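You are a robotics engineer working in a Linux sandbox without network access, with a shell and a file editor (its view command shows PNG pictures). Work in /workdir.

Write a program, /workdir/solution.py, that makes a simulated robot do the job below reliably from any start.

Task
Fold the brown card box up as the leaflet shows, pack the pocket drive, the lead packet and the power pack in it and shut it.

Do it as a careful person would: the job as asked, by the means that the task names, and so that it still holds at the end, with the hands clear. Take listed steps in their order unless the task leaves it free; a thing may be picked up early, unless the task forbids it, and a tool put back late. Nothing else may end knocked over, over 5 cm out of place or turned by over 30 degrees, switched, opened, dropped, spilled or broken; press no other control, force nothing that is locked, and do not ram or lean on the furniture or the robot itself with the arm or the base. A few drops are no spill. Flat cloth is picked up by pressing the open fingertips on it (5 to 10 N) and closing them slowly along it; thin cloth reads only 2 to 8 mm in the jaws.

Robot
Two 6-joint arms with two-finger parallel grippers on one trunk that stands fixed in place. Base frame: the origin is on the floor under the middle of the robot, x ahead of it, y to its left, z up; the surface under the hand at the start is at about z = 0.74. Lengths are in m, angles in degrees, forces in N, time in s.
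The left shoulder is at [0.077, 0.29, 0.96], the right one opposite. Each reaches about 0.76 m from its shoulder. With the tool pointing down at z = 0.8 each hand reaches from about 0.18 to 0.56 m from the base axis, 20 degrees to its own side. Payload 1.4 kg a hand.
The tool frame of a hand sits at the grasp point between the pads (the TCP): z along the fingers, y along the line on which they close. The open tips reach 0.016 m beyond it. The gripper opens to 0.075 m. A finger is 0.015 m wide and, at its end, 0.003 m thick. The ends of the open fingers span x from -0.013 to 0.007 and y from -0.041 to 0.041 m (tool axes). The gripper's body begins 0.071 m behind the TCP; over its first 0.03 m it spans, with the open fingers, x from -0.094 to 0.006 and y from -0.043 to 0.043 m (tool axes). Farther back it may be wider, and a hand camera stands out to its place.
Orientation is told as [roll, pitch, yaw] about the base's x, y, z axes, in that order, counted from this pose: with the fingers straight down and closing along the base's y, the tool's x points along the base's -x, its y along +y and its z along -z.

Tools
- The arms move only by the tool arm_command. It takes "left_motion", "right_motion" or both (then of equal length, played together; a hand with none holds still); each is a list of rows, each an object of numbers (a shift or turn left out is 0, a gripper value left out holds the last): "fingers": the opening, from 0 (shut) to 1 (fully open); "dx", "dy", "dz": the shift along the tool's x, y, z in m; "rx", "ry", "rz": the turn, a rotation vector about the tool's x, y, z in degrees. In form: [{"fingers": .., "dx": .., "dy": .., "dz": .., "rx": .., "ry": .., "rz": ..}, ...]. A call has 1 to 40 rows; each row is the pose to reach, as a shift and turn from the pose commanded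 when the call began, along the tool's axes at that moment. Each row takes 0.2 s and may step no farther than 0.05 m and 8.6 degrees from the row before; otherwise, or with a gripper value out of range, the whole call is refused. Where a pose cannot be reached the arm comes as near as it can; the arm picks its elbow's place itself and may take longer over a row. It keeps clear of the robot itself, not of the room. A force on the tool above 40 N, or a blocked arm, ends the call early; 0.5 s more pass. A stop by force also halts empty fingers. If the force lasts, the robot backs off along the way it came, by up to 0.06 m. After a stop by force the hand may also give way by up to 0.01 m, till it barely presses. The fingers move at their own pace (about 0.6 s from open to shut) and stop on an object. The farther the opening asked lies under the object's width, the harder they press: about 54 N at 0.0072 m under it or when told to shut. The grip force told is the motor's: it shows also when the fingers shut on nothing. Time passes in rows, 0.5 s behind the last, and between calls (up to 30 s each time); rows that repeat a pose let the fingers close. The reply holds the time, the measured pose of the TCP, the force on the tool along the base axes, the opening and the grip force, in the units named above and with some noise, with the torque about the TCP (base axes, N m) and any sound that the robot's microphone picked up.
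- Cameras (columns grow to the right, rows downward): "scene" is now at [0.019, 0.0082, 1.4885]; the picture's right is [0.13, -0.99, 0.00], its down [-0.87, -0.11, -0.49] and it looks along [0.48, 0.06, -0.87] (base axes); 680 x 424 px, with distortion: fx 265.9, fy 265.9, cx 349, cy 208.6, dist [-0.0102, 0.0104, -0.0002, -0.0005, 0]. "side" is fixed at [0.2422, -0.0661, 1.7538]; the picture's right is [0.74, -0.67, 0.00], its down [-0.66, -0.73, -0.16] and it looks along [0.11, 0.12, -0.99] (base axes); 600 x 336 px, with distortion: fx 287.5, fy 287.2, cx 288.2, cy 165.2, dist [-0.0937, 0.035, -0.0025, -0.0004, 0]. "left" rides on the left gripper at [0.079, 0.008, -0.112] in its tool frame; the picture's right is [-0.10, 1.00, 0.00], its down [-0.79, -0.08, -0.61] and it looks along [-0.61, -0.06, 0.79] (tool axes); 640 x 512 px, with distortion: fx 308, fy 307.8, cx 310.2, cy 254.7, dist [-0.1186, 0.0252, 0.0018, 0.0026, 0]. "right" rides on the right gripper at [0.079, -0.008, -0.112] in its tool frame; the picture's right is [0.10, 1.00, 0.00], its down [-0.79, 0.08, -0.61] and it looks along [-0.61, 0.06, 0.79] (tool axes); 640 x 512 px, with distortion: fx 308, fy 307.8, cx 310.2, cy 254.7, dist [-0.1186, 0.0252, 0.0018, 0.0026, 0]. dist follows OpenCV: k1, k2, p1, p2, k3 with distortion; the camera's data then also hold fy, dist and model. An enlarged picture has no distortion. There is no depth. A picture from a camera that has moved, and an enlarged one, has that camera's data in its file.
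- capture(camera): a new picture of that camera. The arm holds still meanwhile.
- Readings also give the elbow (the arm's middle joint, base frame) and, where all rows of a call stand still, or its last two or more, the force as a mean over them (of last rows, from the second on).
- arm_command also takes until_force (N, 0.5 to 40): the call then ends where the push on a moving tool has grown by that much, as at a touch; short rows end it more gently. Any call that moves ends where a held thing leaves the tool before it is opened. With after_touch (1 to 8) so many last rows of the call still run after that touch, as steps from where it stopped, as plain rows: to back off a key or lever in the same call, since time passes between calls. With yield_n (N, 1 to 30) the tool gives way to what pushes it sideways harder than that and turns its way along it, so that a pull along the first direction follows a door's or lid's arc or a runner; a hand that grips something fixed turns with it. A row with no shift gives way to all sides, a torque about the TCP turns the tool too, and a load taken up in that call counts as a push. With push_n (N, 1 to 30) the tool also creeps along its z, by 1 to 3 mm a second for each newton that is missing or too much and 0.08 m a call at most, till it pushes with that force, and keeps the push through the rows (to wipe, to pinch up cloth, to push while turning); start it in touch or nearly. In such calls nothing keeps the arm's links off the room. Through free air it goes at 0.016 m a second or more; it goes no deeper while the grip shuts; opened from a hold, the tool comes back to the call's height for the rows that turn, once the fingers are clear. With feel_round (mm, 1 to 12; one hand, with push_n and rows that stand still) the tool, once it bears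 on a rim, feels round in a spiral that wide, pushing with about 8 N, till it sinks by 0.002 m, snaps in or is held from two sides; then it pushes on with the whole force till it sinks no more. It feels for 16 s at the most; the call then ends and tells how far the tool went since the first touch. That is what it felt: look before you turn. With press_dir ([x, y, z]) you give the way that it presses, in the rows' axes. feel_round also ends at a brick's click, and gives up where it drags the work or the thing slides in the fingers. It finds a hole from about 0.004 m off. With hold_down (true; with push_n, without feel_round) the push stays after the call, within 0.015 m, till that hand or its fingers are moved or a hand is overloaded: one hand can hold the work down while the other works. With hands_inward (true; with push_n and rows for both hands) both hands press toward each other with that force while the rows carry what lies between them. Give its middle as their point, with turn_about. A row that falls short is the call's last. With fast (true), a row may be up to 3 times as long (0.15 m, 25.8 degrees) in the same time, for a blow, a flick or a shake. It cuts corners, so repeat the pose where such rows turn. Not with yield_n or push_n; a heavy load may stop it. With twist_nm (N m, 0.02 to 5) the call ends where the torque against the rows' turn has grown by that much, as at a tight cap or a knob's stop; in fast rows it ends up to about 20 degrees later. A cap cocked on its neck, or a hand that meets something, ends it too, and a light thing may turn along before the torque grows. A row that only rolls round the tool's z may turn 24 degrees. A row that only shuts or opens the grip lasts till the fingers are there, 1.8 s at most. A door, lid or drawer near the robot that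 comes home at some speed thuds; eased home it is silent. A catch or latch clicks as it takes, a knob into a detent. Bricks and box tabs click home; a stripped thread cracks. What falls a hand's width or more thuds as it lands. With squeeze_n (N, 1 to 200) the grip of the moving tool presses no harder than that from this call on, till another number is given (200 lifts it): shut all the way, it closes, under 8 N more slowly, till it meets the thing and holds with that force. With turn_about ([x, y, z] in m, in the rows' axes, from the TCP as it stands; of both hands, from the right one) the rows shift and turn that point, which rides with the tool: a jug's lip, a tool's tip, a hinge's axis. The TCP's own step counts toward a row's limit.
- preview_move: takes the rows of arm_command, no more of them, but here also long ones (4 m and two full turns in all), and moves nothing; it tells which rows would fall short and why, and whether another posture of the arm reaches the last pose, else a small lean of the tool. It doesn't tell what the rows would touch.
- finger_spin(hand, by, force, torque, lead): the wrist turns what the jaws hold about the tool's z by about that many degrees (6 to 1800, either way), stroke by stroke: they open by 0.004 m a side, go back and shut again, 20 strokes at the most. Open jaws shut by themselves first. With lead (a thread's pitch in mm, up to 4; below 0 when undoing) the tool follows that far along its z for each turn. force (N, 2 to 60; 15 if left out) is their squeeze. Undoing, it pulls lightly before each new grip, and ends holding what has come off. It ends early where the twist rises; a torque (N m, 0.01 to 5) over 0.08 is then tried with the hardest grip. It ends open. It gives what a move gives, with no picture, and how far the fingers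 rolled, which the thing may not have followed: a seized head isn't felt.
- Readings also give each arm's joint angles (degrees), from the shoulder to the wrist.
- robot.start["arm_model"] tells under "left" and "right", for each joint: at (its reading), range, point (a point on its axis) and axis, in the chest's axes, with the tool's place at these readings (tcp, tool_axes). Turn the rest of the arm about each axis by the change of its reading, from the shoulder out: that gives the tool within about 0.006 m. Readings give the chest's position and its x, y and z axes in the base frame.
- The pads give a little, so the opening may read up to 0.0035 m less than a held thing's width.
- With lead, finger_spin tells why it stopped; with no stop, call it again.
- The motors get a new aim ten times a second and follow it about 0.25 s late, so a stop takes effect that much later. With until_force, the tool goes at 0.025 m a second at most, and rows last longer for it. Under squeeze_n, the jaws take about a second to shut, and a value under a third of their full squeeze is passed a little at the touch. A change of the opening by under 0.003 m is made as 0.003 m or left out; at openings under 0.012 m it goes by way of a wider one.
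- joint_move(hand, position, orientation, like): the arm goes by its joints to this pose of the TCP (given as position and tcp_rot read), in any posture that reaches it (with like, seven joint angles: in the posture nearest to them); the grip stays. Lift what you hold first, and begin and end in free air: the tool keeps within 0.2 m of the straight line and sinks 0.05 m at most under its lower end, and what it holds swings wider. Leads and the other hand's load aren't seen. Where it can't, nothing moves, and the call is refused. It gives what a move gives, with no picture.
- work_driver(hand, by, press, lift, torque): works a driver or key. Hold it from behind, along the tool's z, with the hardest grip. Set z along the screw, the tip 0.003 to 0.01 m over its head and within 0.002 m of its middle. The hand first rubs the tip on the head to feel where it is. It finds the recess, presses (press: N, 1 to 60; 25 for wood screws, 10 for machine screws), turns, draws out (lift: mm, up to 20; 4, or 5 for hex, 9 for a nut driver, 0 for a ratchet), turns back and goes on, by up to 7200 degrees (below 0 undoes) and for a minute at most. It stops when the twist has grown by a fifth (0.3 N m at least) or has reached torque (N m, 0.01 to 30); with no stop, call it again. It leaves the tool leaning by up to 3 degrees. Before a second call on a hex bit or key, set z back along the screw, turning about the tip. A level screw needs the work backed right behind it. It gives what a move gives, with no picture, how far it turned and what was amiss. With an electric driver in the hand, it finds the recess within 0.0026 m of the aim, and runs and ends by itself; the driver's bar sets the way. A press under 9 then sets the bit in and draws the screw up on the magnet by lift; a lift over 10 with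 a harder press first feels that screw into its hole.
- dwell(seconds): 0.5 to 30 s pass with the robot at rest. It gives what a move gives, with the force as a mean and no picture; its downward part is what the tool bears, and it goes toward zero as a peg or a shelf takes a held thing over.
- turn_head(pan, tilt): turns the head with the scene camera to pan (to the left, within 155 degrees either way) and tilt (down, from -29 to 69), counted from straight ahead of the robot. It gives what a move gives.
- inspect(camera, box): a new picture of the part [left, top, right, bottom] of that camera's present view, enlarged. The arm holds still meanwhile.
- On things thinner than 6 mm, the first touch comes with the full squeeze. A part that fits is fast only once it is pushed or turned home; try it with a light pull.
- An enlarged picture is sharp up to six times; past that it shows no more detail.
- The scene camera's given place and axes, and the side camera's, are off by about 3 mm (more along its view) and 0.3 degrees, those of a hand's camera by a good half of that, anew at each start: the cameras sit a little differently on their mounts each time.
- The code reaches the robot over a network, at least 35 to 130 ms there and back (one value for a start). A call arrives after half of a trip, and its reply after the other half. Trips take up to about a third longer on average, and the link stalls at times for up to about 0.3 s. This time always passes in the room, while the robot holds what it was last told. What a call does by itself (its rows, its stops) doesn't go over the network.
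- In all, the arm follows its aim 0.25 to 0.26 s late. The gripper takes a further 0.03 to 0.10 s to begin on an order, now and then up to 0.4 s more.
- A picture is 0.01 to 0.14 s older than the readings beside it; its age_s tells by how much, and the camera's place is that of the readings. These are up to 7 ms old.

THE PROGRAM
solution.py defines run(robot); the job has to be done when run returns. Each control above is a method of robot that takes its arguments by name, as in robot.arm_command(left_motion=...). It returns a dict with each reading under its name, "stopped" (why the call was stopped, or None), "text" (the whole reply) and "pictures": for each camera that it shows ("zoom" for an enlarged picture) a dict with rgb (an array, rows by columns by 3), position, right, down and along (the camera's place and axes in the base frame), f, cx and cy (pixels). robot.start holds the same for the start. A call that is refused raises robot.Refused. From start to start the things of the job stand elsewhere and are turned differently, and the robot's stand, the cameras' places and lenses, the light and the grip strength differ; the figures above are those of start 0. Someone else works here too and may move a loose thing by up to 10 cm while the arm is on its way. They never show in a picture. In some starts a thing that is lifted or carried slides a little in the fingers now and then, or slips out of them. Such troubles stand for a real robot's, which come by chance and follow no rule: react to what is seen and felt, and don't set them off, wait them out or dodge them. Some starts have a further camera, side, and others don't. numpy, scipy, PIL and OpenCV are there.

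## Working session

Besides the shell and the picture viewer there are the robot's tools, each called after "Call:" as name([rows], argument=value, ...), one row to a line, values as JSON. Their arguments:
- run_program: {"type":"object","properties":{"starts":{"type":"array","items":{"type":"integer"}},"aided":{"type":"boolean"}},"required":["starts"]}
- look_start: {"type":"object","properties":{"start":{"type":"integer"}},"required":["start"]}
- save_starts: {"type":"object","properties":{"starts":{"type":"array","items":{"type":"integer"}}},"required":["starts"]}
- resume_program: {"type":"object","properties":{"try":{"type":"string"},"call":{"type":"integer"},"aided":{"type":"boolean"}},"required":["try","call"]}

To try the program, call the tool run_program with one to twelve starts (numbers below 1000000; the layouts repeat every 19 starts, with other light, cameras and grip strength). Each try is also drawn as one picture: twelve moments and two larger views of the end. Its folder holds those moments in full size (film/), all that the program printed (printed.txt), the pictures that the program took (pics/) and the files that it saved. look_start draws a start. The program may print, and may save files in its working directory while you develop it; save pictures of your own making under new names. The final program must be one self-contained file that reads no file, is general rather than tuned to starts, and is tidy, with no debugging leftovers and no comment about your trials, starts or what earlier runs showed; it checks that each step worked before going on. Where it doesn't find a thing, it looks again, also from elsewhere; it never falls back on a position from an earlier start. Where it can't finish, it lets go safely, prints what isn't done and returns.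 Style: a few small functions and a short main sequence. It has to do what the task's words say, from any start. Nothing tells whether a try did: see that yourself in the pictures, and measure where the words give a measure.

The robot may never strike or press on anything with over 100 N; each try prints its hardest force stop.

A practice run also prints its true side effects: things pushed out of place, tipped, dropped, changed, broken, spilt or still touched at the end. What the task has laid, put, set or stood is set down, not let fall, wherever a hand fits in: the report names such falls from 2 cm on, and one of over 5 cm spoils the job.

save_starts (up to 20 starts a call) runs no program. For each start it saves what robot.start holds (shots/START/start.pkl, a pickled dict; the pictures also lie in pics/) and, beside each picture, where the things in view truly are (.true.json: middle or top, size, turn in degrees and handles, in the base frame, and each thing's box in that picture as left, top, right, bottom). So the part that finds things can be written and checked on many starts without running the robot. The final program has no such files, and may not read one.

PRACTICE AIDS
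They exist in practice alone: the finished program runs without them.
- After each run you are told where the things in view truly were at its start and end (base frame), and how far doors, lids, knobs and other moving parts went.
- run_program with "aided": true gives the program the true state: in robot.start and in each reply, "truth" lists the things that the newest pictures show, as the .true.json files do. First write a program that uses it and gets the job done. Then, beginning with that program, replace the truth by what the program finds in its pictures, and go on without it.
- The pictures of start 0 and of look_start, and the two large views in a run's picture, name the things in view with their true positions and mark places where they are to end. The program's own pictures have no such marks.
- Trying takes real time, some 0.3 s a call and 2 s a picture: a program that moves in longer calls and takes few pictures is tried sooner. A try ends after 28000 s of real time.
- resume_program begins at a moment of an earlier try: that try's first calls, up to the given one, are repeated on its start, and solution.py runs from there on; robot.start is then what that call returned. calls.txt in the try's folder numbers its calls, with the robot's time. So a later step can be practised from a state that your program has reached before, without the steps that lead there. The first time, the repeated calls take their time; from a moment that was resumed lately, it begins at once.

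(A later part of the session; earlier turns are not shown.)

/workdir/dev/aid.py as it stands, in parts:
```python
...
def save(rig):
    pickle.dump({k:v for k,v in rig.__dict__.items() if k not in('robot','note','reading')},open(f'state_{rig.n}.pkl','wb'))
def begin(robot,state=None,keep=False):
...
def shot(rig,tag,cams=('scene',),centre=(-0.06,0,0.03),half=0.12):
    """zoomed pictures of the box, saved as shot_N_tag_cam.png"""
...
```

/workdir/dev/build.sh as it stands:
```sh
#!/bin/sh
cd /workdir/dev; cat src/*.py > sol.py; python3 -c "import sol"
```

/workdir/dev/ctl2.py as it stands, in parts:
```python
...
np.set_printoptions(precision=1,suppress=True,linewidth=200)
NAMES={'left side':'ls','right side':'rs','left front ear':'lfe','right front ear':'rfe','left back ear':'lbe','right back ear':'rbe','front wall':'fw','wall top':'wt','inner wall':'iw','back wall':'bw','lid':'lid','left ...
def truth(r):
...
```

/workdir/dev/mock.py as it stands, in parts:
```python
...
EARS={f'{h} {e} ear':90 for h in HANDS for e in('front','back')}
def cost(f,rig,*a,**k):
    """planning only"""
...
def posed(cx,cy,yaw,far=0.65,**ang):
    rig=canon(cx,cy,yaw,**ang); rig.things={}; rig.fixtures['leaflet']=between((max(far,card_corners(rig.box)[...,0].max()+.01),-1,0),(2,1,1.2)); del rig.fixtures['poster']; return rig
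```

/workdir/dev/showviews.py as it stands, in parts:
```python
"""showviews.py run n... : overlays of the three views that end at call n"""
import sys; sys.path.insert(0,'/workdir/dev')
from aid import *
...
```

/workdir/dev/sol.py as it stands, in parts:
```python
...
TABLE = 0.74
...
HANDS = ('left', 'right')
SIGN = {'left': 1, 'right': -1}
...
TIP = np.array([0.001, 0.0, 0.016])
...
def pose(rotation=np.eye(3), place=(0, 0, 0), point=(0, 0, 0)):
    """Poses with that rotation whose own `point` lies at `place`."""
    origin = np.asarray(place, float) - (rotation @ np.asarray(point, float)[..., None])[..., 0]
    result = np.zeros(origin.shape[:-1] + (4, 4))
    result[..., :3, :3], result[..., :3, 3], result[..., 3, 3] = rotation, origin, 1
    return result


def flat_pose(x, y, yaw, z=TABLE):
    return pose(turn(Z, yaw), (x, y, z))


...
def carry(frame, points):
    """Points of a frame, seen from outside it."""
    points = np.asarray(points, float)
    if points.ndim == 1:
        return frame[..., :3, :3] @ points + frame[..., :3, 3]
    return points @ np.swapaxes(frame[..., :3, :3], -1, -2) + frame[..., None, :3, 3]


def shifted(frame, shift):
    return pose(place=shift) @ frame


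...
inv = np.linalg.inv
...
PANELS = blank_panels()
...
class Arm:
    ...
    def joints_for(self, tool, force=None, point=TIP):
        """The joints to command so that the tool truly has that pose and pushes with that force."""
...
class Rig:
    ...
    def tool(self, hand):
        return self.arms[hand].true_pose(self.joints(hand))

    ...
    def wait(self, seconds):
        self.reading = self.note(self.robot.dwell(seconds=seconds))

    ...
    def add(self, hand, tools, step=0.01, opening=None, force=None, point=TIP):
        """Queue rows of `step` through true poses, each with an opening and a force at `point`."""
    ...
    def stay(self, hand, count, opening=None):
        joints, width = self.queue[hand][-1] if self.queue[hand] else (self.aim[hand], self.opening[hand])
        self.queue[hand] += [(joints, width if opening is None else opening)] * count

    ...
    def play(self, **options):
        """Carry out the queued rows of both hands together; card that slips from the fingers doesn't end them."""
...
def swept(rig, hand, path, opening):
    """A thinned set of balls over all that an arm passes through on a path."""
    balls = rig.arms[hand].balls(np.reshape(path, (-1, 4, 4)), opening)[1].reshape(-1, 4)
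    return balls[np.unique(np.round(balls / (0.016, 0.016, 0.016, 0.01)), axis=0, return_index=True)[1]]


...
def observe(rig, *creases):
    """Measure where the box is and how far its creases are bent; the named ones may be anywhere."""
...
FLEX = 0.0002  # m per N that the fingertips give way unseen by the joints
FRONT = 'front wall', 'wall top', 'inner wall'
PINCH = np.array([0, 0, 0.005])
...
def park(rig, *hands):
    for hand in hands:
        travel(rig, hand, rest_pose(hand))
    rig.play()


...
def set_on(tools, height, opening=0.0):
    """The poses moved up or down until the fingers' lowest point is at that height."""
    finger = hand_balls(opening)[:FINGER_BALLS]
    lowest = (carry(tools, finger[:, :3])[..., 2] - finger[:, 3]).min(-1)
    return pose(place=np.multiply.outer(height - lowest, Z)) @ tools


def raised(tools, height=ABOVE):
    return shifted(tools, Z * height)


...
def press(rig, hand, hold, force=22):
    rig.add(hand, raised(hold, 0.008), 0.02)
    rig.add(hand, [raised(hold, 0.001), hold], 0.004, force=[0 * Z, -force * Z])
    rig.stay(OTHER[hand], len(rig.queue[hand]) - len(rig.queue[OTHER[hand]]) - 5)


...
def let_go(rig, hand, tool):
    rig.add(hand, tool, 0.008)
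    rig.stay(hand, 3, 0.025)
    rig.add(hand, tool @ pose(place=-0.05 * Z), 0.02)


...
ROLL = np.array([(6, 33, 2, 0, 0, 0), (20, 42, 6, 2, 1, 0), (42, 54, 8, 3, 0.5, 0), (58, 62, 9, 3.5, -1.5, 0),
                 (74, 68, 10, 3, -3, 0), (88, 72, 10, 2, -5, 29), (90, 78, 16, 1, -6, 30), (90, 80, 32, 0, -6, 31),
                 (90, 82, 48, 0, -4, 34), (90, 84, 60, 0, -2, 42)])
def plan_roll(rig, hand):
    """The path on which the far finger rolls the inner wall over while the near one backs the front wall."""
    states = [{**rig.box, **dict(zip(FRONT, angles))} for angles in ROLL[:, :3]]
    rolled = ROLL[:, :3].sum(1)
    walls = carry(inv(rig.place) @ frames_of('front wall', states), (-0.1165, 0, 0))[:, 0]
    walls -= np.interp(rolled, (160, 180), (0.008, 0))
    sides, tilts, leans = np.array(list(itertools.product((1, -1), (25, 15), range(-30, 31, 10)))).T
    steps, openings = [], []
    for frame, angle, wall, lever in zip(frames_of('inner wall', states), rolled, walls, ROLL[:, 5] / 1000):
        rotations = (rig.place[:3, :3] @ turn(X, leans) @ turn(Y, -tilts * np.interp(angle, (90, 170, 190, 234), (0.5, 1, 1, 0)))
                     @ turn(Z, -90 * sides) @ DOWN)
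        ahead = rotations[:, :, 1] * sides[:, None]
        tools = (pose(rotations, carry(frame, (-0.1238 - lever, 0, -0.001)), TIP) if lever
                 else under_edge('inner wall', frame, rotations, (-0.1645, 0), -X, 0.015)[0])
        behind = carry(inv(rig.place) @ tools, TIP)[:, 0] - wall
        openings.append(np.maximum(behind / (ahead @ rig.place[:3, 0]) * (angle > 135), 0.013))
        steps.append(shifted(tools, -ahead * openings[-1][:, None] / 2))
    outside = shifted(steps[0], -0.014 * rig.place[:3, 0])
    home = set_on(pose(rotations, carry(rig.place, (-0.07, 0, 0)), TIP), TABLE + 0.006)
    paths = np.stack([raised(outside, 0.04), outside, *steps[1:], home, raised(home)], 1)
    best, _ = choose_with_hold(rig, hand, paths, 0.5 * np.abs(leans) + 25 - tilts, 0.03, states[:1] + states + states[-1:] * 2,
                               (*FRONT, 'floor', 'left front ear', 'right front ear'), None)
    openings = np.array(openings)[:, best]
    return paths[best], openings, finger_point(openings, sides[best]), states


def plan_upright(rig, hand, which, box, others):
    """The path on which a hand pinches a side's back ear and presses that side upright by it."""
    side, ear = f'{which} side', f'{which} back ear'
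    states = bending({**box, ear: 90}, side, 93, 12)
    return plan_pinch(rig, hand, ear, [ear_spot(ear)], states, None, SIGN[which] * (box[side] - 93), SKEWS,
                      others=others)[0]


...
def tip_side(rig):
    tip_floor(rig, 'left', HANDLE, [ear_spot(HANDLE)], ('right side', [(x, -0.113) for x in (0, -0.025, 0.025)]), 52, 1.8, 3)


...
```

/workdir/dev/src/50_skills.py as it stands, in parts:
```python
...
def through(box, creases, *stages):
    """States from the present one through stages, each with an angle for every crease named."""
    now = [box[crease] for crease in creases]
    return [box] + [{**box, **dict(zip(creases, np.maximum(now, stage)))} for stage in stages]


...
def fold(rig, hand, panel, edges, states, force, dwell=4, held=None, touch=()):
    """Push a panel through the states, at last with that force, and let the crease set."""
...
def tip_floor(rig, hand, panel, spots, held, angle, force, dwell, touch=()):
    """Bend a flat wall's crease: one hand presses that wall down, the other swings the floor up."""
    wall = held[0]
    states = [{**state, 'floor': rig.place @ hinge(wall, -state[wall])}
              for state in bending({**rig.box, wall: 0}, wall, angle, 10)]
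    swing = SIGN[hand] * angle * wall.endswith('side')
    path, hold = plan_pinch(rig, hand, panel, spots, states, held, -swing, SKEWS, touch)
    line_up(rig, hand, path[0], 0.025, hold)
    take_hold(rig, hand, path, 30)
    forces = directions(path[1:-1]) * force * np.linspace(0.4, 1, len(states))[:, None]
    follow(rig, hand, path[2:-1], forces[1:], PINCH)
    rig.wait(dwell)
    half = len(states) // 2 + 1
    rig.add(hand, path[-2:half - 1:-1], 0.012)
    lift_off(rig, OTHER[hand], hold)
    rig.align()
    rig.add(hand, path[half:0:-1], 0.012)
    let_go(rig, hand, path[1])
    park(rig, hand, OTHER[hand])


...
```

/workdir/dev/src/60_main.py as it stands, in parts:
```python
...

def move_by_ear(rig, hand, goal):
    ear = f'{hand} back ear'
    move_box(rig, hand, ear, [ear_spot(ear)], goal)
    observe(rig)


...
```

```bash
cd /workdir
cat > solution.py <<'E'
import sys; sys.path.insert(0,'/workdir/dev')
from aid import *
import aid
def run(robot):
    rig=begin(robot,'/workdir/runs/033_start2/state_145.pkl',keep=True); rig.n=184
    path, openings, points, states = plan_roll(rig, 'right')
    hold = plan_upright(rig, 'left', 'left', rig.box, swept(rig, 'right', path, 0.03))
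    rig.aim={'right':rig.arms['right'].joints_for(shifted(path[-2],-28*FLEX*Z),-28*Z),'left':rig.arms['left'].joints_for(shifted(hold[-2],-18*FLEX*Z),-18*Z,PINCH)}; rig.opening={'left':0,'right':0}
    h='right'; home=path[-2]
    def rep(tag):
        rig.wait(0.5); shot(rig,tag,('scene',),centre=(-0.07,0.03,0.02),half=0.06); print('     w',rig.reading['right_width'],'tip',carry(inv(rig.place)@rig.tool(h),TIP)*1e3,rig.reading['right_contact_force'],rig.clicks)
    try:
        rig.add(h,home,0.003,force=-10*Z); rig.play(); rep('less')
        rig.stay(h,4,0); rig.play(squeeze_n=6); rep('sq6')
        rig.stay(h,4,0.013); rig.play(); rep('open13')
        rig.add(h,home,0.003,0.025); rig.play(); rep('open25')
        rig.add(h,raised(home,0.06),0.015); rig.stay(h,3,0); rig.play()
        top=set_on(home,TABLE+0.0451)
        for F in (10,25):
            press(rig,h,top,F); rig.queue['left']=[]; rig.play(); rep(f'top{F}')
            rig.add(h,raised(top,0.01),0.005); rig.play(); rep('off')
        let_go(rig,'left',hold[-2]); park(rig,'left','right')
        shot(rig,'end',('scene','left','right')); rig.box.update(dict.fromkeys(FRONT+('left side','right side','left front ear','right front ear'),90)); observe(rig)
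    except Setback as e: print('SETBACK',e); save(rig)
E
```

```text
(no output)
```

Call:
resume_program(try="035_start2", call=184, aided=true)

```text
start 2: the program ran to its end; ended at 440 s after 32 calls; force stops 0; side effects: none; picture: runs/036_start2/film.png
truly, at the start (base frame, m): brown card box middle [0.31, -0.031, 0.741], turned -88.0 degrees; pocket drive middle [0.456, -0.272, 0.748], turned -26.0 degrees; brown card box inside top [0.312, -0.031, 0.743], turned -88.0 degrees; lead packet middle [0.261, -0.271, 0.751], turned -156.0 degrees; power pack middle [0.306, 0.197, 0.753], turned 28.0 degrees; brown card box left side middle [0.307, 0.087, 0.741], turned to 0.0 degrees (shut 90.0, open 0.0); brown card box left front ear middle [0.209, 0.084, 0.741], turned to -0.0 degrees (shut 90.0, open 0.0); brown card box front wall middle [0.214, -0.034, 0.741], turned to -0.0 degrees (shut 90.0, open 0.0); brown card box wall top middle [0.19, -0.034, 0.741], turned to -0.0 degrees (shut 90.0, open 0.0); brown card box inner wall middle [0.165, -0.035, 0.741], turned to 0.0 degrees (shut 90.0, open 0.0); brown card box right side middle [0.314, -0.149, 0.741], turned to 0.0 degrees (shut 90.0, open 0.0); brown card box left back ear middle [0.402, 0.09, 0.741], turned to 0.0 degrees (shut 90.0, open 0.0); brown card box right back ear middle [0.409, -0.146, 0.741], turned to 0.0 degrees (shut 90.0, open 0.0); brown card box back wall middle [0.406, -0.028, 0.741], turned to -0.0 degrees (shut 90.0, open 0.0); brown card box right front ear middle [0.216, -0.152, 0.741], turned to -0.0 degrees (shut 90.0, open 0.0); brown card box right lid wing middle [0.502, -0.134, 0.741], turned to 0.0 degrees (shut 90.0, open 0.0)
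truly, at the end (base frame, m): brown card box middle [0.37, -0.046, 0.741], turned -38.0 degrees; pocket drive middle [0.448, -0.294, 0.748], turned 0.0 degrees; brown card box inside top [0.371, -0.044, 0.743], turned -38.0 degrees; lead packet middle [0.294, -0.296, 0.751], turned 180.0 degrees; power pack middle [0.306, 0.197, 0.753], turned 28.0 degrees; blue usb lead middle [0.355, 0.265, 0.743]; red usb lead middle [0.355, 0.307, 0.743]; brown card box wall top middle [0.326, -0.102, 0.785], turned to 84.1 degrees (shut 90.0, open 0.0); blue usb plug middle [0.2, 0.278, 0.744], turned -90.0 degrees; red usb plug middle [0.2, 0.32, 0.744], turned -90.0 degrees; usb hub middle [0.273, 0.45, 0.764], turned -90.0 degrees; brown card box front wall middle [0.324, -0.104, 0.763], turned to 89.3 degrees (shut 90.0, open 0.0); brown card box inner wall middle [0.328, -0.099, 0.764], turned to 94.9 degrees (shut 90.0, open 0.0); drive bank middle [0.412, 0.45, 0.785], turned -90.0 degrees; brown card box left lid wing middle [0.401, 0.17, 0.743], turned to 0.0 degrees (shut 90.0, open 0.0); brown card box right side middle [0.446, -0.105, 0.763], turned to 88.8 degrees (shut 90.0, open 0.0)
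truly, parts that move: brown card box left side turns from 90 (shut) to 0 (open) degrees: 0 at the start, 0 to 91.9 on the way, 91.9 at the end; brown card box left front ear turns from 90 (shut) to 0 (open) degrees: -0 at the start, -0 to 89.6 on the way, 89.6 at the end; brown card box front wall turns from 90 (shut) to 0 (open) degrees: -0 at the start, -0 to 90.3 on the way, 89.3 at the end; brown card box wall top turns from 90 (shut) to 0 (open) degrees: -0 at the start, -0 to 84.1 on the way, 84.1 at the end; brown card box inner wall turns from 90 (shut) to 0 (open) degrees: 0 at the start, 0 to 110.3 on the way, 94.9 at the end; brown card box right side turns from 90 (shut) to 0 (open) degrees: 0 at the start, 0 to 88.8 on the way, 88.8 at the end; brown card box left back ear turns from 90 (shut) to 0 (open) degrees: 0 at the start, 0 to 90.1 on the way, 90.1 at the end; brown card box right back ear turns from 90 (shut) to 0 (open) degrees: 0 at the start, 0 to 84.1 on the way, 84.1 at the end
  plan r fw 20 up -13,0 cam 0,100 tip -145,0,44 | False
  plan l lbe 26 up 0,38 cam 0,92 tip 71,80,31 | False
187 less: TRUE fw=90 iw=101 lbe=90 lfe=90 ls=92 rbe=84 rs=89 wt=80 box [ 5.  -2.8] 0
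     w 0.0093 tip [-70.5  -1.    1.4] [1.5, 1.7, -1.5] 0
190 sq6: TRUE fw=90 iw=101 lbe=90 lfe=90 ls=92 rbe=84 rs=89 wt=80 box [ 4.2 -3.4] 0
     w 0.0093 tip [-70.5  -1.2   1.4] [0.7, 0.9, -0.6] 0
193 open13: TRUE fw=90 iw=99 lbe=90 lfe=90 ls=92 rbe=84 rs=89 wt=80 box [ 4.2 -3.4] 0
     w 0.0132 tip [-71.   -3.4   1.4] [1.3, 1.4, -1.1] 0
196 open25: TRUE fw=89 iw=99 lbe=90 lfe=90 ls=92 rbe=84 rs=89 wt=80 box [ 4.2 -3.4] 0
     w 0.0252 tip [-71.2  -0.2   5.5] [0.8, 0.7, -1.1] 0
    198 heard: click, click
200 top10: TRUE fw=89 iw=98 lbe=90 lfe=90 ls=92 rbe=84 rs=89 wt=81 box [ 4.2 -3.4] 0
     w 0.0006 tip [-70.2  -0.9  44.4] [-1.4, -1.4, 10.4] 1
203 off: TRUE fw=89 iw=98 lbe=90 lfe=90 ls=92 rbe=84 rs=89 wt=81 box [ 4.2 -3.4] 0
     w 0.0009 tip [-70.7  -1.1  54.4] [2.3, 0.6, -0.8] 1
206 top25: TRUE fw=90 iw=95 lbe=90 lfe=90 ls=92 rbe=84 rs=89 wt=84 box [ 4.2 -3.4] 0
     w 0.0006 tip [-70.1  -3.4  43.3] [-1.2, -0.2, 19.4] 1
209 off: TRUE fw=89 iw=95 lbe=90 lfe=90 ls=92 rbe=84 rs=89 wt=84 box [ 4.2 -3.4] 0
     w 0.0009 tip [-69.3  -1.6  55.1] [2.1, 0.8, -0.8] 1
213 end: TRUE fw=89 iw=95 rs=89 wt=84 box [ 4.  -4.8] 0
216 SEEN 0.85 fw=89 iw=90 lbe=88 lfe=90 ls=93 rbe=83 rfe=91 rs=89 rw=3 wt=84 at [365.2 -46. ] 51.8 TRUE iw=95
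```

```bash
cd /workdir
python - <<'E'
p='dev/src/60_main.py'; s=open(p).read()
s=s.replace('''def move_by_ear(''','''def side_spots(hand):
    return [(x, 0.127 * SIGN[hand]) for x in (-0.03, 0.01)]


def tip_back(rig, hand, side):
    tip_floor(rig, hand, f'{side} side', side_spots(side), ('back wall', [(0.09, 0), (0.09, 0.02), (0.09, -0.02)]), 40, 2, 2,
              (f'{side} front ear',))


def lid_edges():
    return [((0.2537, y), (1, 0)) for y in (0, 0.04, -0.04)]


def raise_back(rig, hand):
    fold(rig, hand, 'lid', lid_edges(), through(rig.box, ('back wall', 'lid'), *[(a, a / 9) for a in (30, 45, 60, 75, 90)]), 2, 2,
         touch=('flap',))


def move_by_ear(''')
open(p,'w').write(s)
p='dev/src/50_skills.py'; s=open(p).read()
s=s.replace("    swing = SIGN[hand] * angle * wall.endswith('side')\n","    swing = SIGN[hand] * angle * wall.endswith('side') + np.sign(PANELS[panel][1][1]) * angle * (wall == 'back wall')\n")
open(p,'w').write(s)
E
sh dev/build.sh
cat > /tmp/t7.py <<'E'
import sys; sys.path.insert(0,'/workdir/dev')
from mock import *
TRAY={**EARS,**dict.fromkeys(FRONT+('left side','right side'),90)}
def at(mx,my,yaw,**k):
    p=flat_pose(mx,my,yaw)@pose(place=(-0.107,0,0)); return posed(p[0,3],p[1,3],yaw,**{**TRAY,**k})
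print('mx yaw | tip L/l L/r R/l R/r | lw L R | rw L R | flap L R | raise L R')
for yaw in map(float,sys.argv[1].split(',')):
  for mx in map(float,sys.argv[2].split(',')):
    my=float(sys.argv[3]); t=time.time()
    a=[cost(tip_back,at(mx,my,yaw),h,s) for h in HANDS for s in HANDS]
    b=[cost(fold_on_lid,at(mx,my,yaw,**{'back wall':15}),h,p,155) for p in('left wing','right wing','flap') for h in HANDS]
    c=[cost(raise_back,at(mx,my,yaw,**{'back wall':15,'left wing':88,'right wing':88,'flap':90}),h) for h in HANDS]
    print(mx,yaw,'|',*a,'|',*b[:2],'|',*b[2:4],'|',*b[4:],'|',*c,f'  {time.time()-t:.0f}s',flush=True)
E
(python /tmp/t7.py 0,30,50,70 0.36,0.40 0 > /tmp/o1 2>&1 &  python /tmp/t7.py 90,110,135,180 0.36,0.40 0 > /tmp/o2 2>&1; wait); cat /tmp/o1 /tmp/o2
```

```text
mx yaw | tip L/l L/r R/l R/r | lw L R | rw L R | flap L R | raise L R
0.36 0.0 |   37    -    -   37 |   60    - |    -   60 |    -    - |    -    -   6s
0.4 0.0 |   36    -    -   36 |   65    - |    -   65 |    -    - |    -    -   5s
0.36 30.0 |   54    -    -   28 |   68    - |    -   65 |  129    - |   31    -   14s
0.4 30.0 |   52    -    -   23 |   72    - |    -   73 |    -    - |   26    -   12s
0.36 50.0 |   73    -    -   23 |   94  170 |    -  137 |   60    - |   19    -   14s
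0.4 50.0 |   65    -  112   23 |   72  102 |    -    - |   98    - |   15    -   17s
0.36 70.0 |  117    -   84   24 |    -    - |    -    - |   62    - |    9    -   15s
0.4 70.0 |   69    -   32   28 |  114  141 |    -    - |   62    - |   11    -   13s
mx yaw | tip L/l L/r R/l R/r | lw L R | rw L R | flap L R | raise L R
0.36 90.0 |   65  107   33   30 |    -    - |    -    - |    -    - |    3    -   12s
0.4 90.0 |   63    -   33   41 |    -    - |    -    - |    -    - |    3    -   11s
0.36 110.0 |  141   78   33   48 |    -    - |    -    - |    -    - |   -1    -   15s
0.4 110.0 |  117   78   33   59 |    -    - |    -    - |    -    - |   -1    -   15s
0.36 135.0 |    -   44   44   83 |    -    - |   64    - |    -    - |    2    -   16s
0.4 135.0 |    -   57   44  150 |    -    - |   70    - |    -    - |   -1    -   15s
0.36 180.0 |    -   38   38    - |    -   65 |   65    - |    -    - |    -    -   13s
0.4 180.0 |    -   38   38    - |    -   60 |   60    - |    -    - |    -    -   12s
```

```bash
cd /workdir; wc -l dev/src/*.py dev/*.py solution.py
```

```text
   168 dev/src/10_geometry.py
   133 dev/src/20_arm.py
   205 dev/src/30_rig.py
   337 dev/src/40_vision.py
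   446 dev/src/50_skills.py
   162 dev/src/60_main.py
    90 dev/aid.py
    45 dev/arm.py
    30 dev/base.py
    40 dev/ctl.py
    85 dev/ctl2.py
    26 dev/kin.py
    74 dev/mock.py
    89 dev/model.py
    13 dev/sheet.py
    10 dev/showviews.py
    34 dev/skills.py
  1451 dev/sol.py
    24 solution.py
  3462 total
```

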